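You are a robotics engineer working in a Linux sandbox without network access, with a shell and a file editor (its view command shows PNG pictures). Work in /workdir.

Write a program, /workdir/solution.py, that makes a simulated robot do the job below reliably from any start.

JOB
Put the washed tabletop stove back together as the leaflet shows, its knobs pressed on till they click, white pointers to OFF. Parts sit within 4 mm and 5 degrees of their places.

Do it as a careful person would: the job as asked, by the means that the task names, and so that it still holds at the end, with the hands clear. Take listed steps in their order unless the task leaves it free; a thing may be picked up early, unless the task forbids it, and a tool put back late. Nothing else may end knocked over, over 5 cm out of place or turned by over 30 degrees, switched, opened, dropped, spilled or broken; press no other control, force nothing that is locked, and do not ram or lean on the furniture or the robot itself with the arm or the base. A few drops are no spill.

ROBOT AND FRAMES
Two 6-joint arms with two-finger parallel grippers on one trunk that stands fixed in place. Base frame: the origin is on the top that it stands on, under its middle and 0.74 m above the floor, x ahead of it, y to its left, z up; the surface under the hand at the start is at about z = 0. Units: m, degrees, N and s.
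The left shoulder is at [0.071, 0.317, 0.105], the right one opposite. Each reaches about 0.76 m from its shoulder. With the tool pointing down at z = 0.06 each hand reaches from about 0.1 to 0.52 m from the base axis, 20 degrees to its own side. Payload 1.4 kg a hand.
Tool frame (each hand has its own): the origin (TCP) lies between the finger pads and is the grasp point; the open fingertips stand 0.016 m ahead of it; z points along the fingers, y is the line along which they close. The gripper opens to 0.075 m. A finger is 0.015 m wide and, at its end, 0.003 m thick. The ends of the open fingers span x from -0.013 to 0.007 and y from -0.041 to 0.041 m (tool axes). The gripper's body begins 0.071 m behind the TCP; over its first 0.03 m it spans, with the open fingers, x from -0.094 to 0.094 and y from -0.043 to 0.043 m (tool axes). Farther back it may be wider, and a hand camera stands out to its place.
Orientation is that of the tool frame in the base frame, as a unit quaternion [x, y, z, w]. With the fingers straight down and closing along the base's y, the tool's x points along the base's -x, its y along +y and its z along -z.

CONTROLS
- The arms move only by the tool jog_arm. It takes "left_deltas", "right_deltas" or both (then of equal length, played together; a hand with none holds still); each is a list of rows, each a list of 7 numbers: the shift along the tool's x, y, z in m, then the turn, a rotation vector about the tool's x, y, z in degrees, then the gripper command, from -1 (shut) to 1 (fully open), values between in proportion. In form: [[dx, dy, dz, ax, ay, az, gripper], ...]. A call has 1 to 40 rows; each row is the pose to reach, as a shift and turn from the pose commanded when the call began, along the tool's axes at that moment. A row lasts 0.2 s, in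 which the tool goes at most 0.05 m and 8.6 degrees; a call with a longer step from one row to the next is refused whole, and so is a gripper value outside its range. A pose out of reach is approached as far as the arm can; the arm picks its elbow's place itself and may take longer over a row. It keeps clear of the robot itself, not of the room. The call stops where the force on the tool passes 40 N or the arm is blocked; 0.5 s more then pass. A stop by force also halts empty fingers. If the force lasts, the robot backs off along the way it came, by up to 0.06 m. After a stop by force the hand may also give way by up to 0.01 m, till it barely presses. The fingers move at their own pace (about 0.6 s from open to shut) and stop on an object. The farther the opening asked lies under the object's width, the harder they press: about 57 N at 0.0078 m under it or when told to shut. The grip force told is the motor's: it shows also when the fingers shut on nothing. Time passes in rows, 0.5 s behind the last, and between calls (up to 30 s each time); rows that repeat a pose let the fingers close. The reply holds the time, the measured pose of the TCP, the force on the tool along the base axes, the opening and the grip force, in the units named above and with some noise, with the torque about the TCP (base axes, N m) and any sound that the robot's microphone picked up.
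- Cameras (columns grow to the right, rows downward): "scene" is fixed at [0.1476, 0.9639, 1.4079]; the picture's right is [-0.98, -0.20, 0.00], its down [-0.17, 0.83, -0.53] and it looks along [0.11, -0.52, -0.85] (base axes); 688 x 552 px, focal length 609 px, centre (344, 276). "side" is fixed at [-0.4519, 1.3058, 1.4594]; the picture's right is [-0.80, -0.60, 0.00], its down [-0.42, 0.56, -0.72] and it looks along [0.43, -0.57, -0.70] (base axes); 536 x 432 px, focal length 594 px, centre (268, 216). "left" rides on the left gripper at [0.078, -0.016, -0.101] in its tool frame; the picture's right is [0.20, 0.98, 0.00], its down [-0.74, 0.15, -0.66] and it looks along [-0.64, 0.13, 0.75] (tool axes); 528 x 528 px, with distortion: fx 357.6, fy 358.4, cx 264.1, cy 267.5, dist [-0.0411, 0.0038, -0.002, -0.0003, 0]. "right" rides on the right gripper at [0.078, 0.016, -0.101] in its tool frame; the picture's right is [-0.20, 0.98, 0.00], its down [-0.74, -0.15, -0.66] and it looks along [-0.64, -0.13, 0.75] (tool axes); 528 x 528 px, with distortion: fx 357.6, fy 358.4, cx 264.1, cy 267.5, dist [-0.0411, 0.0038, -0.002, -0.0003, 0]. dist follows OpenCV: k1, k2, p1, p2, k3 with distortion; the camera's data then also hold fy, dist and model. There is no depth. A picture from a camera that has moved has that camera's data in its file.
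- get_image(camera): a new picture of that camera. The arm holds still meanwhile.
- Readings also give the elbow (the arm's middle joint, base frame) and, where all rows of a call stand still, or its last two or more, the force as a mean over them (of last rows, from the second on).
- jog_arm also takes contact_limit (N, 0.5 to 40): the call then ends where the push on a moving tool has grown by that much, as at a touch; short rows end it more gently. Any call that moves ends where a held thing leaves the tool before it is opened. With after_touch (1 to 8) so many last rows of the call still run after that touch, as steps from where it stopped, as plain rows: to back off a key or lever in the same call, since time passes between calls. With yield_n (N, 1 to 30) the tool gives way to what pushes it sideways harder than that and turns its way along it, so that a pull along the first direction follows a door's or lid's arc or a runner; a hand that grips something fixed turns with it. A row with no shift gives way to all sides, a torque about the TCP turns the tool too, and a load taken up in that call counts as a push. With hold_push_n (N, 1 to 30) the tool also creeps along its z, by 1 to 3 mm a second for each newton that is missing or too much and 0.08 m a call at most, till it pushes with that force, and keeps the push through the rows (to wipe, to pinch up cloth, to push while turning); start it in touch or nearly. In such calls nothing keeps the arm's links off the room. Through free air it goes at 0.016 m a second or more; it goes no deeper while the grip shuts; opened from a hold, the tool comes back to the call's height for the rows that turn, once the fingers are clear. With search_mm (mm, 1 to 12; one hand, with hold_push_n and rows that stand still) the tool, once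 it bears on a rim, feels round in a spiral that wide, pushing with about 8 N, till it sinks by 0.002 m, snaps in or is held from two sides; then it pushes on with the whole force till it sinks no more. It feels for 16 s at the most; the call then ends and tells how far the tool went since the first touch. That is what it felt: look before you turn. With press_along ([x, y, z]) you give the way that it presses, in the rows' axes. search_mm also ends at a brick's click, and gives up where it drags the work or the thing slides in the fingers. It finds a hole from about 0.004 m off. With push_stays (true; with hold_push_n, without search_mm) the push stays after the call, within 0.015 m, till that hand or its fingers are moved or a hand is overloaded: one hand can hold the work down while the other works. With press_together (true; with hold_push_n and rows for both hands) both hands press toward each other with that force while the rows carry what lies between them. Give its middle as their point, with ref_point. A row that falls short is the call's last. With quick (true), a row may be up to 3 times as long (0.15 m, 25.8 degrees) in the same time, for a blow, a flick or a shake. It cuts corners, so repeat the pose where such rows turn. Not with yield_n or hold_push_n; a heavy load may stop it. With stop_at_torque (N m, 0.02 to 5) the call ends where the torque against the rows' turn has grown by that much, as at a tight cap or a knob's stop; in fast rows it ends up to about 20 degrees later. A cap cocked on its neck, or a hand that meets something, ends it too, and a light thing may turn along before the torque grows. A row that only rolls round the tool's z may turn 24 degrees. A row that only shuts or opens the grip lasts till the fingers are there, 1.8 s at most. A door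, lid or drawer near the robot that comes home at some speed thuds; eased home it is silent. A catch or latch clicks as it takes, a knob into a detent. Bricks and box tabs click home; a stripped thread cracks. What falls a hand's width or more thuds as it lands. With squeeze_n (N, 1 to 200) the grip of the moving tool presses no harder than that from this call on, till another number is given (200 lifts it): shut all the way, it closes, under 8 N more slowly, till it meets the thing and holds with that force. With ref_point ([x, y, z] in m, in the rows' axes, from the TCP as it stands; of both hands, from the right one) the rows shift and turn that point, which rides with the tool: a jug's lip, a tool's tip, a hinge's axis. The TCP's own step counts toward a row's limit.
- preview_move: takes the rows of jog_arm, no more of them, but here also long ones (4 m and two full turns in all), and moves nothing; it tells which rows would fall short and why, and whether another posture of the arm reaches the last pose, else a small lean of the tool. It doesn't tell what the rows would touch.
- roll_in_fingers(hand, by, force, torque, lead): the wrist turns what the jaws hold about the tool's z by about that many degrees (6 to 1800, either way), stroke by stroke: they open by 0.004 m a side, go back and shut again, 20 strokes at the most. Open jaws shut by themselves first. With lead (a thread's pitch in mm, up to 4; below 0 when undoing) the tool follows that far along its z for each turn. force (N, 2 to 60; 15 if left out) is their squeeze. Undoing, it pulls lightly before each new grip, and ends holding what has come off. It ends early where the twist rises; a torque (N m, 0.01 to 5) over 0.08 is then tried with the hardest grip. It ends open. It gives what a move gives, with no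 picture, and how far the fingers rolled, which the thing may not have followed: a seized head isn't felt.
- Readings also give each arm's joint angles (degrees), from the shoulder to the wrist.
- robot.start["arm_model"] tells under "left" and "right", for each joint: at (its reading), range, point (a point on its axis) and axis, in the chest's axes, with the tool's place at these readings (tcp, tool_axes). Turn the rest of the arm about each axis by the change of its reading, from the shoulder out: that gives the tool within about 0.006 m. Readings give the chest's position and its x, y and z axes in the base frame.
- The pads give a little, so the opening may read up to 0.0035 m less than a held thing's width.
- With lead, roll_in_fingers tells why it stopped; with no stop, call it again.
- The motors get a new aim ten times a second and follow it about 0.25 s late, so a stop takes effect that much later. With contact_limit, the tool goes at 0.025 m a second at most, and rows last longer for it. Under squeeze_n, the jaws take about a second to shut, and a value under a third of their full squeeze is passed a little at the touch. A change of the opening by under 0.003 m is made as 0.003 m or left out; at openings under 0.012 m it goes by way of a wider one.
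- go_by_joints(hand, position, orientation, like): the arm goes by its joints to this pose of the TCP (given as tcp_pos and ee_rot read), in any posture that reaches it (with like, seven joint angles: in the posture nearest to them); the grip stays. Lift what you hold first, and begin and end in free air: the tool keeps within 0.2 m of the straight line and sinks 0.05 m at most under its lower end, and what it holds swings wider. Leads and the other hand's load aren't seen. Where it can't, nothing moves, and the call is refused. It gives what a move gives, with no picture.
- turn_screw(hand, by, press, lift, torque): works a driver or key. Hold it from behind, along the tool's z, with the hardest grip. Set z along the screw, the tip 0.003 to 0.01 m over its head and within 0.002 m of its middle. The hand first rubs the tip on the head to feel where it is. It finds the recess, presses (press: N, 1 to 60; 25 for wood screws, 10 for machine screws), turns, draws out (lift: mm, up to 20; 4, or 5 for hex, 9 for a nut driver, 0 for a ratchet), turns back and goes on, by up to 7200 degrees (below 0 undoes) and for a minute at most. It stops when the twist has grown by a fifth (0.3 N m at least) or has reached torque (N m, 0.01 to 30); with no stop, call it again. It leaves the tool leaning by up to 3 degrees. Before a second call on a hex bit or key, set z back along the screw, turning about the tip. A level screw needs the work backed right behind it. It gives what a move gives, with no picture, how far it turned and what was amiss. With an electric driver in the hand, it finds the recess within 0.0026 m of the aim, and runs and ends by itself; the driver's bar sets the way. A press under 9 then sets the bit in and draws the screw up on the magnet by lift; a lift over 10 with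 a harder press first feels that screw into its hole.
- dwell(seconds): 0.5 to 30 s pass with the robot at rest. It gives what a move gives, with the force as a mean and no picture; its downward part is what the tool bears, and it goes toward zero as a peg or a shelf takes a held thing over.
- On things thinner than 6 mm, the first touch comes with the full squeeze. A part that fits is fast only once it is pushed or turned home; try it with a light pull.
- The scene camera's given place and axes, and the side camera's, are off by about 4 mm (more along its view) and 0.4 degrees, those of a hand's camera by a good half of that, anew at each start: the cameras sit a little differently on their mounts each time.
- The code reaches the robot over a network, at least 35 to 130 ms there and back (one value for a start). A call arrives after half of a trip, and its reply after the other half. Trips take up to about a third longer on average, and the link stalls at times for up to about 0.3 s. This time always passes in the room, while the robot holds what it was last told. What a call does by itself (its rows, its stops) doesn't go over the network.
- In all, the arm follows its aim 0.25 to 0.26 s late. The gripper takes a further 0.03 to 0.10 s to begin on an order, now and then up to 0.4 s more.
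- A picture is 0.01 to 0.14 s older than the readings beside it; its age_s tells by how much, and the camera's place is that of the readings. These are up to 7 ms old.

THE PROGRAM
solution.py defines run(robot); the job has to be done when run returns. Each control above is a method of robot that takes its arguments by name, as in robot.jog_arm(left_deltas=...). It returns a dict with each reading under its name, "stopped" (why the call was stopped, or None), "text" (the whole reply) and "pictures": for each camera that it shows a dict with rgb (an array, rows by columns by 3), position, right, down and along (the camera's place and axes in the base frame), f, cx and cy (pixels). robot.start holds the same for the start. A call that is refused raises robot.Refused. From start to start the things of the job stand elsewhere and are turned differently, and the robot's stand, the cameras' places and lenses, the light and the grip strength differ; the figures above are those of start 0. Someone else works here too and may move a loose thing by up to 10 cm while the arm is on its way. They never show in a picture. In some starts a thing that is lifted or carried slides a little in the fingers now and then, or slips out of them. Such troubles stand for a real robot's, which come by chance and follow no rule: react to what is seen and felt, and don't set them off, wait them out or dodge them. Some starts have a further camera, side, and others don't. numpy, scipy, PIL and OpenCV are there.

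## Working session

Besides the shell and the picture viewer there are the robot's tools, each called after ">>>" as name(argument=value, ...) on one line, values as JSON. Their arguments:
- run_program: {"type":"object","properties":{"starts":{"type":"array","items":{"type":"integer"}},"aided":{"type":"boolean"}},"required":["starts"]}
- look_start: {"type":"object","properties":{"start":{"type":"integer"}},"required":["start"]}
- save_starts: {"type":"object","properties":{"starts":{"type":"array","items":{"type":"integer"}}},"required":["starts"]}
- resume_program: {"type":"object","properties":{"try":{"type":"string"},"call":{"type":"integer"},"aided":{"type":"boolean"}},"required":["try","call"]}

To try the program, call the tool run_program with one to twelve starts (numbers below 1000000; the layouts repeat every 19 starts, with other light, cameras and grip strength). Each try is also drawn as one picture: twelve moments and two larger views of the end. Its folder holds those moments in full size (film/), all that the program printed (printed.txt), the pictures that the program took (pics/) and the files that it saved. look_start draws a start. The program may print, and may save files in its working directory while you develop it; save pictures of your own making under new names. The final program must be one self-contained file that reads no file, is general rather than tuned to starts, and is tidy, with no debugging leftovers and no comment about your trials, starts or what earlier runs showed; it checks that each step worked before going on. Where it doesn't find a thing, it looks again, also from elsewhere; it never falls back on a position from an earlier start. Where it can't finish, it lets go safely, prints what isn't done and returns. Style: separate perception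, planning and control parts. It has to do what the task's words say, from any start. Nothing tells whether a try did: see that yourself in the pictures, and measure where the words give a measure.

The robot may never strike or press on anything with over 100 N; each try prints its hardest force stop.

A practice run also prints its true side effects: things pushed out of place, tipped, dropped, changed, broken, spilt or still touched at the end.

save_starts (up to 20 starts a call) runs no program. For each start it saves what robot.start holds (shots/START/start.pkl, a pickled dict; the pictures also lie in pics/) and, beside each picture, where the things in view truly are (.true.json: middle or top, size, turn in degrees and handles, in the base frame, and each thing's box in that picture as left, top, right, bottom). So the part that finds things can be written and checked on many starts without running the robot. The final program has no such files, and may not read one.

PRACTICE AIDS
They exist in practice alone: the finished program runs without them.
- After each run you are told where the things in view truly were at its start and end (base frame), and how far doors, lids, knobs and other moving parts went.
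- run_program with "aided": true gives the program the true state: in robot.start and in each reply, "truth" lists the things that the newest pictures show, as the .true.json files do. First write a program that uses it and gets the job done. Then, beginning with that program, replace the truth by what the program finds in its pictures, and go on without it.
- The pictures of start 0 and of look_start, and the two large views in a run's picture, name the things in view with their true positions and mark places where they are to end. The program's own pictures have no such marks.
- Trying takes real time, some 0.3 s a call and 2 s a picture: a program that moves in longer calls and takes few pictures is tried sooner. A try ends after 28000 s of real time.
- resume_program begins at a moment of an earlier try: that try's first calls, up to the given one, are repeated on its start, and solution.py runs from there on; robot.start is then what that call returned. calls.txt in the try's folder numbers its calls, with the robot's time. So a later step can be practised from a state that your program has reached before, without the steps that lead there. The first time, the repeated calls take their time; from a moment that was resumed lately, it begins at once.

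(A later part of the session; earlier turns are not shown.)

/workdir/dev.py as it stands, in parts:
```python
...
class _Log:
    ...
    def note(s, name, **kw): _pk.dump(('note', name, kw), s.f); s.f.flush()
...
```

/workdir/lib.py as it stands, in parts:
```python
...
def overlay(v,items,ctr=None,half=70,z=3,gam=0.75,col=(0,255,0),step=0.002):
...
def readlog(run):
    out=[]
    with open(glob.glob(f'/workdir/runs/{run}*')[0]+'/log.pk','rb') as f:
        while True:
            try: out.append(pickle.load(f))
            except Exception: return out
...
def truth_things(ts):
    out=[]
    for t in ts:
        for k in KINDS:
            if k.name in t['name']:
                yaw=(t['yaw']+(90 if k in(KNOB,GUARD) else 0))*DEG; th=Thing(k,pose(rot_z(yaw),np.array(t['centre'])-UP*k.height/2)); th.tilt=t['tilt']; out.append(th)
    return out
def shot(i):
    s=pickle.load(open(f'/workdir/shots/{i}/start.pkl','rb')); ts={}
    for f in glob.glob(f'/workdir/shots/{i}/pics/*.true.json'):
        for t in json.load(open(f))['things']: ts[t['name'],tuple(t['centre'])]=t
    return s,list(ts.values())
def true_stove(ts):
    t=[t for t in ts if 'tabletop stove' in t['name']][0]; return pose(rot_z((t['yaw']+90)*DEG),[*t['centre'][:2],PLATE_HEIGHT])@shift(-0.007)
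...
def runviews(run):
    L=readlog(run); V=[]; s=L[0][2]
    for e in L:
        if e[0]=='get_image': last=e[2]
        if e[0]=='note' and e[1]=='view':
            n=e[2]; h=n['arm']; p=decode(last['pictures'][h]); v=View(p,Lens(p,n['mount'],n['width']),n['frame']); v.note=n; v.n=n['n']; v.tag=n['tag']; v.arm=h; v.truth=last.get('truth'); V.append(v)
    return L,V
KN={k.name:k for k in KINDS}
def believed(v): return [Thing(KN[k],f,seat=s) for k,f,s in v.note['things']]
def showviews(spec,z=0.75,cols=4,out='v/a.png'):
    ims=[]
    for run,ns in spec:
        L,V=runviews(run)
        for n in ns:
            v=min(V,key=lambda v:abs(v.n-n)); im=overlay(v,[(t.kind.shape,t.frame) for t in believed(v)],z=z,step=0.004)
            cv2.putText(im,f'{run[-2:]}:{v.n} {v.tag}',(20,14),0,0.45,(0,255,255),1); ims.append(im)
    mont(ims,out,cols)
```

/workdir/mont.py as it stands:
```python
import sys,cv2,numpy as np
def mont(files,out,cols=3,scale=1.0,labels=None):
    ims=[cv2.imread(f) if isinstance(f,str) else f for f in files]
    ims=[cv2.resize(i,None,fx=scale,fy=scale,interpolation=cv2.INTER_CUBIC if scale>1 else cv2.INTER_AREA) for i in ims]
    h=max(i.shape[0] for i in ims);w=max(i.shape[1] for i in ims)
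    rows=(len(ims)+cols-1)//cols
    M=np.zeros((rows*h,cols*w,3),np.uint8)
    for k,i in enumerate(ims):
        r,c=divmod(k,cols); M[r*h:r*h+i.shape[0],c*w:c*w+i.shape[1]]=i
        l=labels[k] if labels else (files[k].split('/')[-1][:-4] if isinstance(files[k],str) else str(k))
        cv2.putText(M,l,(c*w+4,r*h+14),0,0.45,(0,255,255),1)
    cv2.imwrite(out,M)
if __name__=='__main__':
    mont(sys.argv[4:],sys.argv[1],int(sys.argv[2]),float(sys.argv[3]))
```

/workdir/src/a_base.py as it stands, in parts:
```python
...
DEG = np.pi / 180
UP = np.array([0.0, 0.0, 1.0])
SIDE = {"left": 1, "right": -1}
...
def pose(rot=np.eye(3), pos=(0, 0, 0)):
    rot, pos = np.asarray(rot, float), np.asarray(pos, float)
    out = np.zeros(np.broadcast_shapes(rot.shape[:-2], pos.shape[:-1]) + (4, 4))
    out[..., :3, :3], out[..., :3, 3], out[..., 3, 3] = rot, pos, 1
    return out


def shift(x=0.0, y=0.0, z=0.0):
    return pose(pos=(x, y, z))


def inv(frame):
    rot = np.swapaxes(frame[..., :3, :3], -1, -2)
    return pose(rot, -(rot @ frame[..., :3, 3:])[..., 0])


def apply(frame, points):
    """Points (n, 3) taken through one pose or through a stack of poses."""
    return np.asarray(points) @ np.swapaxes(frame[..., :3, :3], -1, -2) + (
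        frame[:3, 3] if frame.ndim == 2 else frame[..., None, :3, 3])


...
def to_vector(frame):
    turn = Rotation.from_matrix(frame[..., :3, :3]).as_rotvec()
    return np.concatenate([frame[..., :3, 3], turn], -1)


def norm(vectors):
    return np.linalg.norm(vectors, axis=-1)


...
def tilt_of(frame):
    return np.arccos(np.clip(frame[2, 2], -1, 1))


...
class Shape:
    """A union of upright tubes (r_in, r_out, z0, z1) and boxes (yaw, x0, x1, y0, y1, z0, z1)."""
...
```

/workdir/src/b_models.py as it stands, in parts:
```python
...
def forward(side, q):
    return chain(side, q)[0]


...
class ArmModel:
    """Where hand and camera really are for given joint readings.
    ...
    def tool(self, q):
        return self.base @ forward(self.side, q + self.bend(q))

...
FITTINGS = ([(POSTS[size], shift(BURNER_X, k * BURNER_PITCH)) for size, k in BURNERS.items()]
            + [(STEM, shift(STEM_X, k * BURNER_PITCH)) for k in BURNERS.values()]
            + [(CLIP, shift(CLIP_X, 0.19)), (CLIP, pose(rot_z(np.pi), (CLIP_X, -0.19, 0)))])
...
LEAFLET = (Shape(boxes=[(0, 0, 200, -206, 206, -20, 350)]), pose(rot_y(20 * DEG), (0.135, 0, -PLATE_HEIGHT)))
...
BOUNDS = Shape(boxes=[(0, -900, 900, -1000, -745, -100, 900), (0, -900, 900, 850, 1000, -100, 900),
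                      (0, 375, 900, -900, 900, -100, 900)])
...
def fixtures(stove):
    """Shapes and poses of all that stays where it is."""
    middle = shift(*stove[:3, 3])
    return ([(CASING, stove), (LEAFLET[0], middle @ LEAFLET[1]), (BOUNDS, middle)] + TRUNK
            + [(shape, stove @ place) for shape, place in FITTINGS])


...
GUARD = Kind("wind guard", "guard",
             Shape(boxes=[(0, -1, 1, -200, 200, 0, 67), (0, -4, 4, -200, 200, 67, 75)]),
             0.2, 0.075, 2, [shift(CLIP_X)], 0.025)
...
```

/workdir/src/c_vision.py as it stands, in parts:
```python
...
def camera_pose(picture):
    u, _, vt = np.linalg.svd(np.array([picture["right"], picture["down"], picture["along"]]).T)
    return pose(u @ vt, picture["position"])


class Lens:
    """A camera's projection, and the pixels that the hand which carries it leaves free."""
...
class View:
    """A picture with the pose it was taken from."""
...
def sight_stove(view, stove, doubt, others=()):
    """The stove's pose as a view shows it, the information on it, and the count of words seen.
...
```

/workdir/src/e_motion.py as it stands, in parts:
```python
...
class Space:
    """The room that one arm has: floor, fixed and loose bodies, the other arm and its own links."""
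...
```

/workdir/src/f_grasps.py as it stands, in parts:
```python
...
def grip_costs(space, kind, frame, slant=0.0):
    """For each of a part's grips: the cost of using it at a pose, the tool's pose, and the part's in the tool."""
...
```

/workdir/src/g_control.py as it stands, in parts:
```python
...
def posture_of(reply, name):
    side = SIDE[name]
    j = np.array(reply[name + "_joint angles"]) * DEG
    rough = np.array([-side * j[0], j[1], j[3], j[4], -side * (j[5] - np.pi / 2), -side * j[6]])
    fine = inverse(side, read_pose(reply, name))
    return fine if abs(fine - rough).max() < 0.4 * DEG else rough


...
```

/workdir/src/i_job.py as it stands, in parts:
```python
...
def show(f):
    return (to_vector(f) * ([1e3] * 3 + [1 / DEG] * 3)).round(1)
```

View /workdir/v/a.png

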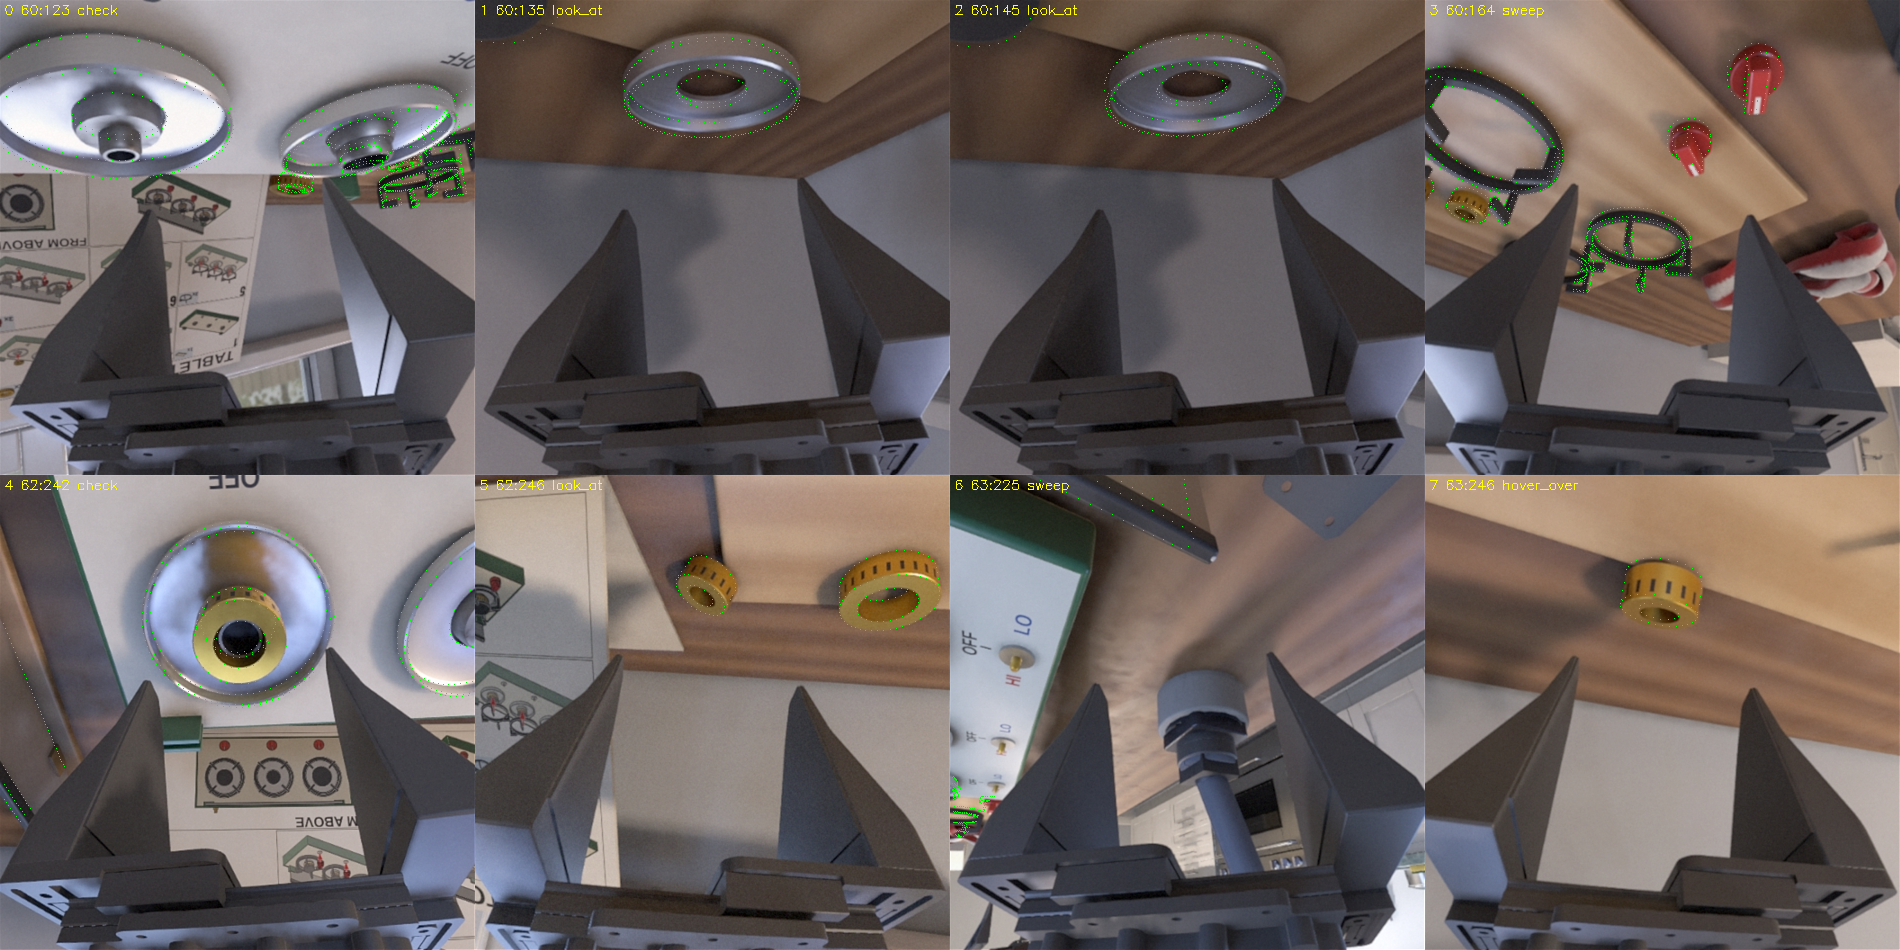

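```bash
cd /workdir; export OMP_NUM_THREADS=1; cat > t.py <<'E'
from lib import *
L,V=runviews('016_start63')
ims=[]
for n in (541,543,558,560,575,577,592,594):
    v=min(V,key=lambda v:abs(v.n-n)); S=v.note['stove']
    it=[(t.kind.shape,t.frame) for t in believed(v) if t.kind is GUARD]+[(s,S@p,(0,0,255)) for s,p in FITTINGS[-2:]]
    im=overlay(v,it,z=0.9,step=0.004); cv2.putText(im,f'{v.n} {v.tag}',(20,14),0,0.45,(0,255,255),1); ims.append(im)
    g=[t for t in v.truth if 'guard' in t['name']]
    S0=true_stove(L[0][2]['truth'])
    print(v.n,v.arm,[ (apply(inv(S0),np.array(t['centre']))*1e3,t['yaw'],t['tilt']) for t in g],[show(inv(S)@t.frame@shift(z=0.0375)) for t in believed(v) if t.kind is GUARD])
    seen,info,w=sight_stove(v,S,0.004,[(t.kind.shape,t.frame) for t in believed(v)]); print('    stove',w,show(inv(S)@seen))
mont(ims,'v/a.png',4)
print(show(inv(S0)@S))
n=0
for e in L:
    if e[0] not in('note','start','refused'):
        n+=1
        if 544<=n<=555: print(n,e[0],e[2].get('right_ft_force'),e[2].get('right_joint angles'),e[2].get('heard'))
E
python3 t.py
```

```text
541 right [(array([89.84, -5.89, 79.  ]), 92.0, 2)] [array([  44.1, -285.1,   30.6,    3.9,    0.9,   89.5])]
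    stove 1 [ 1.3 -1.3  1.9  0.  -0.1 -0.1]
543 left [(array([89.84, -5.89, 78.  ]), 92.0, 2)] [array([ 89.9,  -7.7,  79.1,   1.7,   3.8, 179.3])]
    stove 0 [-1.5 -1.2 -1.  -0.   0.4 -0.1]
558 right [(array([89.77, -7.89, 83.  ]), 92.0, 4)] [array([ 90.2,  -6.4,  77.6,   1.9,   4.4, 179.2])]
    stove 1 [ 1.  -1.3  1.7  0.  -0.1 -0. ]
560 left [(array([89.77, -7.89, 82.  ]), 92.0, 4)] [array([ 89.4,  -6.2,  84.4,   1.5,   3.9, 179.9])]
    stove 0 [-1.7 -1.4 -0.4 -0.1  0.4 -0.1]
575 right [(array([88.78, -7.86, 82.  ]), 92.0, 4)] [array([ 89.6,  -8.2,  81.6,   1.1,   7.8, 179.4])]
    stove 1 [ 0.8 -0.4  0.8  0.1  0.  -0.1]
577 left [(array([88.78, -7.86, 82.  ]), 92.0, 4)] [array([  89.3,   -5.6,   83.4,   -2.3,   -3.4, -179.7])]
    stove 0 [-1.5 -1.2 -0.5 -0.   0.3 -0.1]
592 right [(array([87.78, -7.82, 81.  ]), 92.0, 5)] [array([ 89. ,  -7.6,  81.5,   1.1,   8. , 179.6])]
    stove 1 [ 0.6 -0.6  0.5  0.1  0.  -0.1]
594 left [(array([87.74, -8.82, 80.  ]), 92.0, 5)] [array([  88.2,   -6.6,   82. ,   -3. ,   -3.5, -179.8])]
    stove 0 [-1.9 -1.3 -0.4 -0.   0.4 -0.1]
[ 6.2 -0.3  0.   0.   0.  -0.1]
544 jog_arm [4.3, 2.5, 0.0] [43.5, 33.2, 0.0, 56.7, 69.9, 63.9, -47.1] None
545 jog_arm [-2.8, -0.6, -4.5] [42.3, 33.4, 0.0, 54.6, 71.1, 62.0, -48.1] None
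546 jog_arm [5.2, 3.3, 0.4] [43.5, 31.5, 0.0, 57.9, 67.8, 63.1, -46.8] None
547 jog_arm [-7.2, -3.8, -8.7] [42.4, 32.3, 0.0, 53.8, 71.0, 62.2, -47.8] None
548 jog_arm [5.8, 3.1, 0.5] [43.7, 32.1, 0.0, 56.3, 69.0, 63.2, -47.0] None
549 jog_arm [-5.1, -3.2, -5.9] [42.4, 32.8, 0.0, 53.1, 71.4, 62.4, -47.9] None
550 jog_arm [1.9, 0.6, -2.3] [43.7, 31.8, 0.0, 56.8, 68.5, 63.3, -46.9] None
551 jog_arm [-8.7, -4.5, -7.8] [42.1, 32.9, 0.0, 52.8, 71.7, 61.7, -48.4] None
552 jog_arm [5.3, 3.6, 0.5] [43.3, 31.6, 0.0, 57.3, 68.0, 62.9, -47.0] None
553 jog_arm [2.8, 3.5, 5.2] [43.6, 27.7, 0.0, 67.8, 57.7, 62.3, -46.3] None
554 jog_arm [2.7, 3.6, 5.4] [43.3, 26.6, 0.0, 70.1, 55.6, 61.5, -46.3] None
555 jog_arm [-5.4, -3.1, -5.2] [43.1, 29.6, 0.0, 53.0, 69.6, 61.3, -46.4] None
```

View /workdir/v/a.png

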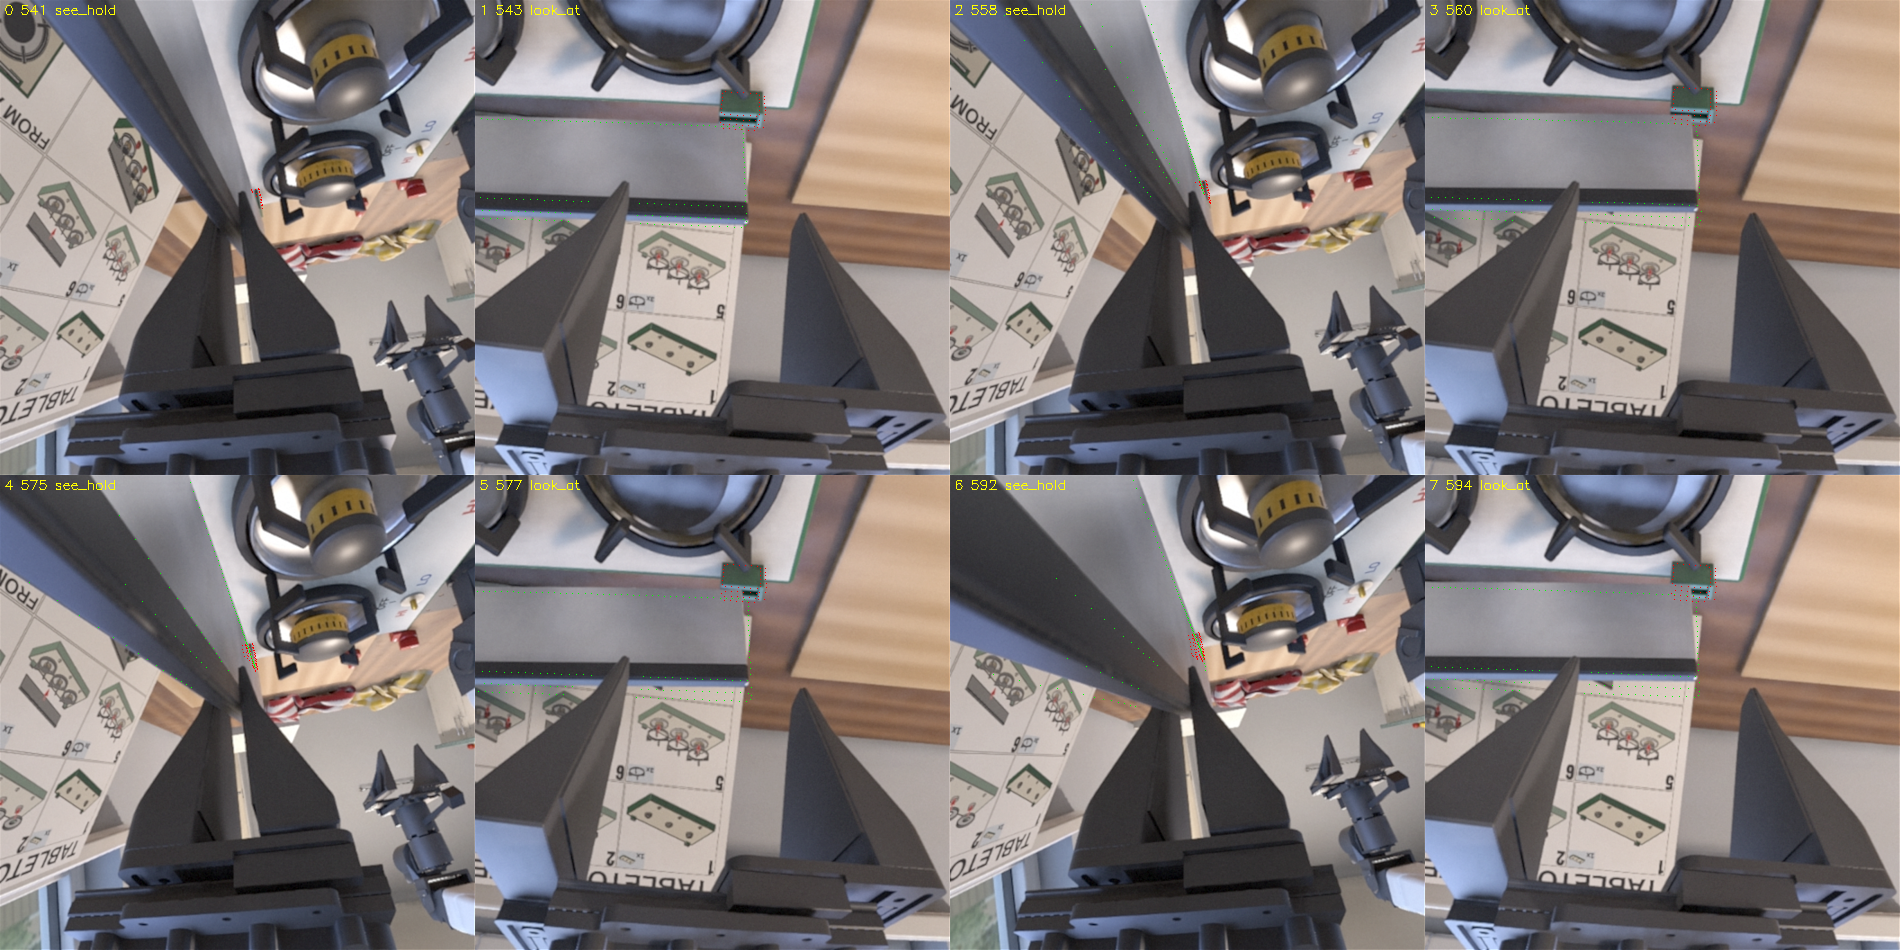

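```bash
cd /workdir; export OMP_NUM_THREADS=1; cat > t.py <<'E'
from lib import *
L=readlog('016_start63')
n=0
for e in L:
    if e[0] not in('note','start','refused'):
        n+=1
        if n in(553,554,605): 
            print(n,len(e[1]['right_deltas']),np.array(e[1]['right_deltas'])[-1]*[1e3,1e3,1e3,1,1,1,1],e[2]['text'][:200], e[2]['right_tcp_pos'],e[2]['right_ft_force'],e[2]['right_wrist_torque'])
    if e[0]=='note' and e[1]=='run' and e[2]['n'] in(552,553,554,571,605): print('  run',e[2]['n'],e[2]['last']/DEG,e[2]['q']/DEG,(forward(-1,e[2]['last'])-forward(-1,e[2]['q']))[:3,3]*1e3)
    if e[0]=='note' and e[1]=='rehearse' and e[2]['n'] in(543,): print(e[2]['path']/DEG)
E
python3 t.py
```

```text
[[ 42.98  31.6   53.7   70.84 -28.08 -47.08]
 [ 43.06  31.61  54.16  70.5  -27.9  -47.06]
 [ 43.15  31.63  54.62  70.16 -27.73 -47.05]
 [ 43.23  31.66  55.06  69.82 -27.55 -47.04]
 [ 43.32  31.68  55.49  69.49 -27.38 -47.02]
 [ 43.41  31.72  55.91  69.16 -27.2  -47.01]
 [ 43.49  31.76  56.33  68.84 -27.03 -47.  ]
 [ 43.58  31.81  56.73  68.52 -26.86 -46.98]
 [ 43.58  31.59  57.7   67.76 -26.86 -46.98]
 [ 43.58  31.38  58.64  67.02 -26.85 -46.97]
 [ 43.58  31.19  59.56  66.29 -26.85 -46.97]]
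  run 552 [ 43.79  29.99  56.61  66.79 -27.29 -46.56] [ 43.28  31.68  57.26  67.99 -27.11 -47.12] [-0.71  6.15 18.51]
553 40 [17.04 -1.34 26.83 -0.14 -1.98 -0.37 -1.  ] clock: 1315.8
left_tcp_pos: [0.3181, 0.2724, 0.1887]
left_ee_rot: [0.07, 0.991, -0.009, 0.111]
left_ft_force: [-1.2, 1.6, -0.5]
left_wrist_torque: [0.06, -0.03, -0.05]
left_gripper_width: 0.0749
left_ [0.3679, 0.0605, 0.1503] [2.8, 3.5, 5.2] [-0.57, -0.03, -0.07]
554 5 [ 6.73  0.36  5.65  0.06 -0.56 -0.03 -1.  ] clock: 1317.4
left_tcp_pos: [0.3181, 0.2724, 0.1887]
left_ee_rot: [0.07, 0.991, -0.009, 0.111]
left_ft_force: [-1.1, 0.2, -1.7]
left_wrist_torque: [-0.05, -0.04, -0.08]
left_gripper_width: 0.0749
left [0.3676, 0.0605, 0.1498] [2.7, 3.6, 5.4] [-0.55, 0.01, -0.09]
  run 554 [ 42.92  26.71  71.81  53.36 -29.61 -46.91] [ 43.28  26.5   70.25  55.47 -28.53 -46.32] [ 2.52  2.03 -6.81]
  run 571 [ 42.01  24.92  75.76  49.14 -32.65 -46.65] [ 42.18  24.46  74.63  51.27 -31.89 -46.13] [ 3.12  3.37 -6.37]
605 5 [ 7.66  0.63  4.35  0.06 -0.56 -0.03 -1.  ] clock: 1445.0
left_tcp_pos: [0.3168, 0.2722, 0.1912]
left_ee_rot: [0.066, 0.992, -0.01, 0.108]
left_ft_force: [-0.2, 0.6, 0.1]
left_wrist_torque: [0.02, 0.04, -0.03]
left_gripper_width: 0.0749
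left_gr [0.3646, 0.0578, 0.1387] [2.8, 1.5, 1.4] [0.13, 0.1, -0.1]
  run 605 [ 40.52  20.14  85.    39.03 -37.39 -45.71] [ 40.25  20.85  84.69  41.27 -37.4  -45.33] [3.42 5.54 7.59]
```

```bash
cd /workdir; export OMP_NUM_THREADS=1; cat >> lib.py <<'E'
def model_from(V,h):
    """arm errors refitted from logged (q, tool) pairs"""
    from scipy.optimize import least_squares
    vs=[v for v in V if v.arm==h][-12:]; q=np.array([v.q for v in vs]); T=np.array([v.note['tool'] for v in vs])
    def f(e):
        g=to_vector(inv(ArmModel(SIDE[h],vs[0].note['mount'],e).tool(q))@T); return np.r_[(g/([0.0005]*3+[0.002]*3)).ravel(),(e-ArmModel.USUAL)/ArmModel.SPREAD]
    return ArmModel(SIDE[h],vs[0].note['mount'],least_squares(f,ArmModel.USUAL,x_scale=ArmModel.SPREAD).x)
_rv=runviews
def runviews(run):
    L,V=_rv(run); last=L[0][2]; Q={}; n=0
    for e in L:
        if e[0] not in('note','start','refused'):
            n+=1
            if 'left_tcp_pos' in e[2]: last=e[2]
            Q[n]=last
    for v in V: v.reply=Q[v.n]; v.q=posture_of(v.reply,v.arm)
    return L,V
E
cat > t.py <<'E'
from lib import *
for run,ns,h,name in (('016_start60',(123,135,164),'right','drip bowl'),('016_start62',(246,),'left','small flame ring'),('016_start63',(225,246),'left','small flame ring')):
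    L,V=runviews(run); M=model_from(V,h); print(run,(M.errors[5:11]/DEG))
    for n in ns:
        v=min(V,key=lambda v:abs(v.n-n)); th=believed(v); S=v.note['stove']
        for t in th:
            if t.kind.name!=name or t.seat is not None: continue
            print(n,t.frame[:3,3]*1e3,t.frame[:3,2],tilt_of(t.frame)/DEG)
            for lab,B in (('all',fixtures(S)+[(o.kind.shape,o.frame) for o in th if o is not t]),('noleaf',[b for b in fixtures(S) if b[0] is not LEAFLET[0]]),('nobounds',[b for b in fixtures(S) if b[0] is not BOUNDS]),('none',[])):
                sp=Space(M,B,np.array([[0,0,5.]]),0.05)
                print('   ',lab,[round(float((grip_costs(sp,t.kind,t.frame,s*DEG)[0]).min()),1) for s in (0,-9,9,-15,15,-22,22,-30,30)])
E
python3 t.py
```

```text
016_start60 [-0.24  0.41 -0.72  1.95  0.81 -2.7 ]
123 [ 343.87 -195.44   56.  ] [0. 0. 1.] 0.0
    all [1.2, 4.7, 4.7, 5.4, 5.4, 5.9, 5.9, 6.5, 6.6]
    noleaf [1.2, 4.7, 4.7, 5.4, 5.4, 5.9, 5.9, 6.5, 6.6]
    nobounds [1.2, 4.7, 4.7, 5.4, 5.4, 5.9, 5.9, 6.5, 6.6]
    none [0.0, 2.6, 2.7, 2.9, 2.9, 3.3, 3.4, 3.9, 4.0]
123 [ 480.3  -816.96    8.03] [-0.02 -0.17  0.99] 9.804619211371957
    all [3.4, 5.5, 5.0, 5.4, 5.1, 5.2, 4.7, 4.1, 4.3]
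    noleaf [3.4, 5.5, 5.0, 5.4, 5.1, 5.2, 4.7, 4.1, 4.3]
    nobounds [3.4, 5.5, 5.0, 5.4, 5.1, 5.2, 4.7, 4.1, 4.3]
    none [3.4, 5.5, 5.0, 5.4, 5.1, 5.2, 4.7, 4.1, 4.3]
135 [ 478.91 -818.13   10.91] [-0.02 -0.16  0.99] 9.53669773686048
    all [3.5, 5.7, 5.1, 5.6, 5.2, 4.5, 4.7, 4.1, 4.4]
    noleaf [3.5, 5.6, 5.1, 5.6, 5.2, 4.5, 4.7, 4.1, 4.4]
    nobounds [3.5, 5.6, 5.1, 5.6, 5.2, 4.5, 4.7, 4.1, 4.4]
    none [3.5, 5.6, 5.1, 5.6, 5.2, 4.5, 4.7, 4.1, 4.4]
016_start62 [ 0.23 -0.3  -0.49  2.3   1.05  1.18]
246 [547.38 148.64   7.09] [-0.02 -0.37  0.93] 21.772724212633566
    all [inf, inf, inf, inf, inf, inf, inf, 4.6, inf]
    noleaf [0.3, 2.8, 2.8, 2.8, 3.0, 2.8, 3.1, 2.8, 3.5]
    nobounds [5.5, inf, 8.0, inf, 9.2, inf, inf, 4.6, inf]
    none [0.3, 2.8, 2.8, 2.8, 3.0, 2.8, 3.1, 2.8, 3.5]
016_start63 [-0.05 -0.02 -0.4  -5.23  0.08  0.07]
246 [534.38 497.44   4.52] [0.42 0.   0.91] 24.869494267097334
    all [0.8, 3.1, 3.1, 3.1, 3.2, 3.1, 3.2, 3.2, 3.2]
    noleaf [0.8, 3.1, 3.1, 3.1, 3.2, 3.1, 3.2, 3.2, 3.2]
    nobounds [0.6, 3.1, 3.1, 3.1, 3.2, 3.1, 3.1, 3.2, 3.0]
    none [0.6, 3.1, 3.1, 3.1, 3.2, 3.1, 3.1, 3.2, 3.0]
```

```bash
cd /workdir; export OMP_NUM_THREADS=1; cat > t.py <<'E'
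from lib import *
ims=[]
for i in (5,3,1,15):
    s,ts=shot(i); S=true_stove(ts); mid=shift(*S[:3,3]); p=s['pictures']['scene']; v=View(p,Lens(p),camera_pose(p))
    sill=Shape(boxes=[(0,375,440,-700,700,-56,200)])
    c=apply(mid,np.array([0.25,0.1,0.05]))
    ims.append(overlay(v,[(LEAFLET[0],mid@LEAFLET[1]),(sill,mid,(0,0,255))],ctr=c,half=150,z=2,step=0.01))
mont(ims,'v/a.png',2)
E
python3 t.py
```

```text
(no output)
```

View /workdir/v/a.png

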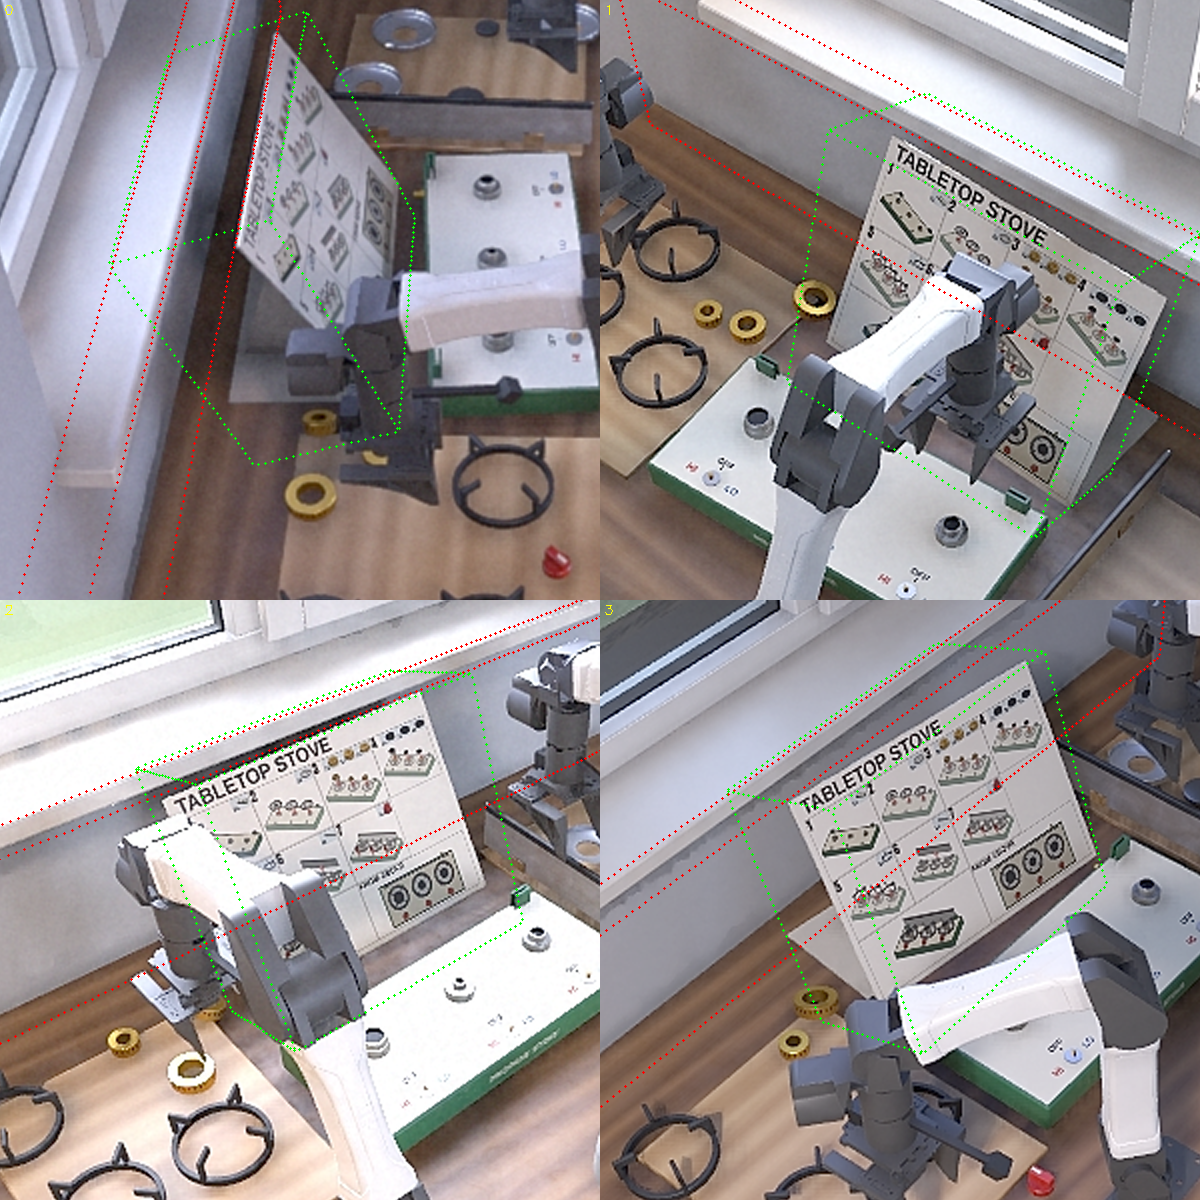

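```bash
cd /workdir; export OMP_NUM_THREADS=1; cat > m1.py <<'E'
from lib import *
from multiprocessing import Pool
def one(run):
    L,V=runviews(run); S0=true_stove(L[0][2]['truth']); out=[]
    tr={e[2]['n']:e[2] for e in L if e[0]=='note' and e[1]=='track'}
    for v in V:
        if v.tag!='see_hold' or v.n not in tr: continue
        S=v.note['stove']; k=KN[tr[v.n]['kind']]; f=tr[v.n]['frame']; c=apply(inv(S)@f,UP*k.height/2)
        if abs(c[0])>0.11 or abs(c[1])>0.2 or tr[v.n]['score']<0.6: continue
        T=[t for t in truth_things(v.truth) if t.kind is k and norm(t.middle-apply(f,UP*k.height/2))<0.025]
        if not T: continue
        St=pose(S[:3,:3],S0[:3,3]); ct=apply(inv(St),T[0].middle)
        cov=[(t.kind.shape,t.frame) for t in believed(v) if t.kind is not k or t.seat is not None]+[(k.shape,f)]
        seen,info,w=sight_stove(v,S,0.002,cov); c2=apply(inv(seen)@f,UP*k.height/2)
        out.append((run[-2:],k.family,v.n,w,(c-ct)*1e3,(c2-ct)*1e3))
    return out
R=sum(Pool(4).map(one,['016_start%d'%i for i in (58,60,61,62,63,67,68,69,70,71,72,74)]),[])
for fam in ('bowl','ring','cover','support','guard','knob'):
    r=[x for x in R if x[1]==fam]; a=np.array([x[4] for x in r]); b=np.array([x[5] for x in r])
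    print(fam,len(r),'words',np.bincount([x[3] for x in r]),'model',a.mean(0),a.std(0),abs(a).max(0),'drift',b.mean(0),b.std(0),abs(b).max(0))
for x in R:
    if max(norm(x[4][:2]),norm(x[5][:2]))>2.3: print(x)
E
nproc; time python3 m1.py
```

```text
1
bowl 53 words [21  0  5  3 12 11  1] model [0.05 0.66 0.21] [1.4  0.64 0.8 ] [3.99 2.3  3.01] drift [0.53 0.35 0.33] [0.87 0.85 0.71] [2.87 2.91 3.15]
ring 22 words [11  2  3  2  2  1  0  1] model [-0.65  0.25  1.48] [0.76 0.71 0.87] [2.31 1.61 3.59] drift [-0.52  0.25  1.63] [0.62 0.45 0.64] [1.53 1.17 3.14]
cover 23 words [6 7 8 1 1] model [-0.7   0.56  0.7 ] [0.73 0.64 0.51] [1.88 1.74 1.77] drift [-0.3   0.17  0.59] [0.6  0.91 0.45] [1.31 3.14 1.55]
support 15 words [1 0 0 7 5 2] model [-0.26 -0.2   1.57] [0.99 0.74 0.56] [1.86 1.9  2.69] drift [-0.23  0.21  1.43] [0.55 0.55 0.32] [1.19 1.25 1.87]
guard 15 words [4 4 7] model [-0.19  0.76  0.67] [0.84 1.11 1.63] [1.98 2.17 4.04] drift [-0.41  1.12  0.46] [0.61 1.51 1.57] [1.83 2.8  3.87]
knob 14 words [1 0 0 4 6 3] model [-0.49 -0.42  1.29] [0.83 0.56 0.53] [2.8  1.61 1.83] drift [-0.51 -0.25  1.16] [0.62 0.71 0.54] [1.38 1.56 2.08]
('61', 'ring', 218, 0, array([-2.31, -0.75,  2.23]), array([-1.4 ,  0.45,  2.19]))
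('61', 'knob', 476, 4, array([-2.8 , -1.61,  1.43]), array([-1.38, -0.98,  1.1 ]))
('62', 'bowl', 178, 2, array([-1.6 ,  1.8 ,  3.01]), array([-0.06, -0.81,  1.54]))
('63', 'bowl', 105, 0, array([1.95, 0.84, 0.56]), array([ 1.99,  2.1 , -0.12]))
('63', 'guard', 558, 1, array([-0.36,  1.62,  1.37]), array([-0.98,  2.44,  0.3 ]))
('63', 'guard', 575, 1, array([0.54, 2.17, 1.35]), array([-0.25,  2.7 ,  0.79]))
('63', 'guard', 642, 2, array([ 0.84, -0.84,  0.83]), array([-0.09, -2.72,  0.69]))
('67', 'bowl', 142, 5, array([-1.53,  0.11,  1.3 ]), array([-1.46, -2.91,  3.15]))
('67', 'guard', 493, 2, array([-1.53,  1.83,  0.61]), array([-0.28,  2.27,  0.11]))
('68', 'cover', 335, 1, array([-0.68,  1.68, -0.15]), array([ 0.63,  3.14, -0.87]))
('68', 'guard', 493, 2, array([-0.41,  1.91,  0.12]), array([-0.1 ,  2.34, -0.13]))
('69', 'guard', 409, 0, array([-0.15,  1.93, -1.75]), array([-0.13,  2.8 , -1.6 ]))
('72', 'bowl', 155, 4, array([ 3.3 ,  0.03, -0.89]), array([ 2.23,  1.14, -0.49]))
('72', 'bowl', 169, 4, array([ 3.67,  0.31, -0.73]), array([ 2.74,  1.23, -0.4 ]))
('72', 'bowl', 183, 4, array([ 3.99, -0.09, -0.77]), array([ 2.87,  1.21, -0.43]))
('72', 'bowl', 263, 4, array([ 2.52, -0.38, -0.81]), array([ 1.48,  0.82, -0.43]))
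('72', 'bowl', 277, 4, array([ 2.3 ,  0.46, -1.16]), array([ 1.47,  1.46, -0.75]))
('72', 'bowl', 291, 4, array([ 3.36, -0.08, -0.33]), array([ 2.29,  1.11, -0.21]))
('74', 'bowl', 79, 4, array([-1.68,  2.3 , -0.68]), array([ 1.65,  0.74, -1.25]))
real	0m14.345s
user	0m21.411s
sys	0m4.729s
```

```bash
cd /workdir; export OMP_NUM_THREADS=1; for s in 70 58 72 71; do echo == $s; grep -v -E "reach \[|down|hold [01]|seat |rests|under|File|self\.|~~|raise|Traceback" runs/016_start$s*/dev.txt | cut -c1-110 | head -16; done; cat > t.py <<'E'
from lib import *
L,V=runviews('016_start70'); print([(v.n,v.tag) for v in V if v.n>135][:14])
showviews([('016_start70',[v.n for v in V if v.n>139 and v.tag=='look_at'][:4]),('016_start68',[])],z=0.9)
E
python3 t.py; grep -B6 -A6 -E "fingers missed|doesn't rest" runs/016_start68*/dev.txt; grep -B14 -A3 "knob doesn't" runs/016_start61*/dev.txt | cut -c1-150
```

```text
== 70
 70  lacking [] 16
 75  > drip bowl 0 right stop cost 5.4 lean 0
100  > drip bowl 0 left final cost 3.1 lean 0
127  > drip bowl 1 right final cost 3.6 lean 24
139   STOP 139 stopped in row 9 (right hand): the held thing left the tool; the commanded pose is now the meas
140 Setback: the right arm was held up: stopped in row 9 (right hand): the held thing left the tool; the comma
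172 Setback: the drip bowl isn't where it was
176 Setback: the drip bowl isn't where it was
204 Setback: the drip bowl isn't where it was
214 Setback: the drip bowl isn't where it was
218 Setback: the drip bowl isn't where it was
228 Setback: the drip bowl isn't where it was
242 Setback: the drip bowl isn't where it was
248 Setback: the drip bowl isn't where it was
<run_path>.Setback: no drip bowl could be put on

== 58
 70  lacking ['knob'] 16
 75  > drip bowl 0 right final cost 3.3 lean 12
 83   STOP 83 stopped in row 7 (right hand): the held thing left the tool; the commanded pose is now the measu
 84 Setback: the right arm was held up: stopped in row 7 (right hand): the held thing left the tool; the comma
 92  > drip bowl 0 right final cost 3.3 lean 12
142  > drip bowl 0 right final cost 3.5 lean 16
196  > drip bowl 1 right final cost 4.2 lean 21
221    feel None None
235    feel None None
247    feel None None
261    feel None None
276 Setback: the drip bowl doesn't go home
304 Setback: no drip bowl is within reach
329 Setback: no drip bowl is within reach
352 Setback: no drip bowl is within reach
369 Setback: no drip bowl is within reach
== 72
 70  lacking [] 16
 75  > drip bowl 0 right final cost 5.0 lean 24
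132  > drip bowl 0 right final cost 5.4 lean 30
151    feel None None
165    feel None None
179    feel None None
193    feel None None
194 Setback: the drip bowl doesn't go home
240  > drip bowl 0 right final cost 5.4 lean 30
259    feel None None
273    feel None None
287    feel None None
301    feel None None
302 Setback: the drip bowl doesn't go home
349  > drip bowl 0 right stop cost 5.4 lean 8
370    feel None None
== 71
 70  lacking ['medium flame cover', 'knob'] 13
 73 Setback: the drip bowl isn't where it was
 87 Setback: the drip bowl isn't where it was
111  > drip bowl 0 right final cost 2.7 lean 16
149  > drip bowl 1 right final cost 2.0 lean 8
190 Setback: no drip bowl is within reach
206 Setback: no drip bowl is within reach
219 Setback: no drip bowl is within reach
234 Setback: no drip bowl is within reach
249 Setback: no drip bowl is within reach
260 Setback: the drip bowl isn't where it was
275 Setback: no drip bowl is within reach
290 Setback: no drip bowl is within reach
301 Setback: no drip bowl is within reach
<run_path>.Setback: no drip bowl could be put on

[(138, 'see_hold'), (144, 'look_at'), (146, 'sweep'), (148, 'sweep'), (150, 'sweep'), (152, 'sweep'), (154, 'sweep'), (156, 'sweep'), (159, 'sweep'), (161, 'sweep'), (163, 'sweep'), (165, 'sweep'), (167, 'sweep'), (169, 'sweep')]
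401    down [ 1.  -0.4  1.6  0.1 -0.3 -0.1]
401    down [ 1.  -0.4  1.6  0.1 -0.3 -0.1]
405    rests 0.75 [-0.2 -0.2 -0.2 -0.9  0.7  0. ]
409    under 0.79 [ 1.  -2.   0.6 -0.1 -0.2 -0.5]
409  > pot support 1 left final cost 0.0 lean 0
413    reach [0.2 0.9 0.9]
416 Setback: the fingers missed the pot support (0.0270)
423    under 0.79 [-0.9  2.6  0.2  0.1  0.   0.3]
423  > pot support 1 left final cost 0.2 lean 8
431    reach [0.5 1.2 1.3]
434    hold 0.74 [ 0.  -0.3 -0.4 -0.1  0.1  0.2]
436    hold 0.71 [-0.4 -0.   0.2 -0.2 -0.2 -0.2]
445    down [ 1.1  0.3  0.8  0.1 -0.1 -0.1]
--
529    both 0.73 [-0.5  1.4 -3.9  2.6  0.3 -0.4]
540    down [ 0.3 -1.1 11.5 -0.9 -0.1 -0.1]
544    hold 0.87 [-0.2 -0.   0.9 -0.   0.  -0. ]
546    both 0.79 [ 0.3  1.3  1.5 -0.7  0.1  0.1]
557    down [-1.2  1.3  1.4  0.2  0.4 -0.4]
566    rests 0.74 [ 3.9 -1.4 -1.7 -0.  -0.9 -0.1]
566 Setback: the wind guard doesn't rest as it should
571    guard [410.7 101.   55.1] 0.7666986096333992
573    under 0.83 [-2.1  0.1 -1.1  0.   0.5 -0.1]
573  > wind guard 0 left final cost 4.0 lean 24
581    reach [-0.6 -0.7  0.3]
584    hold 0.92 [ 0.4 -0.1  0.5 -0.1 -0.6 -0.1]
586    hold 0.92 [ 0.4 -0.   0.1 -0.  -0.1 -0. ]
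497    down [ 1.1  0.7  9.1 -0.2 -1.5  0. ]
498    feel None None
498    down [ 0.3 -0.5  8.8 -2.1 -6.   1.8]
502    hold 0.89 [ 0.1 -0.1 -0.   0.   0.2 -0. ]
502    seat [ 0.5  0.3 -0.1]
511    down [ 1.4  1.1  8.9  0.2 -1.7 -0.3]
512    feel None None
512    down [-0.2 -0.8  8.6 -0.2 -5.6  1.3]
516    hold 0.87 [-0.4 -0.1  0.3  0.1  0.3  0.1]
516    seat [-0.1  0.  -0. ]
525    down [ 1.7  1.6  9.3 -0.2 -1.5  0. ]
526    feel None None
526    down [ 0.3  0.   9.  -0.4 -6.1  1.6]
530    hold 0.86 [ 0.2  0.2 -0.4 -0.2  0.  -0.3]
541 Setback: the knob doesn't go home
547    under 0.85 [ 1.6 -2.2  0.8  0.6  0.1  0.6]
547  > knob 2 right final cost 1.0 lean 8
551    reach [-0.1 -0.9 -1.6]
```

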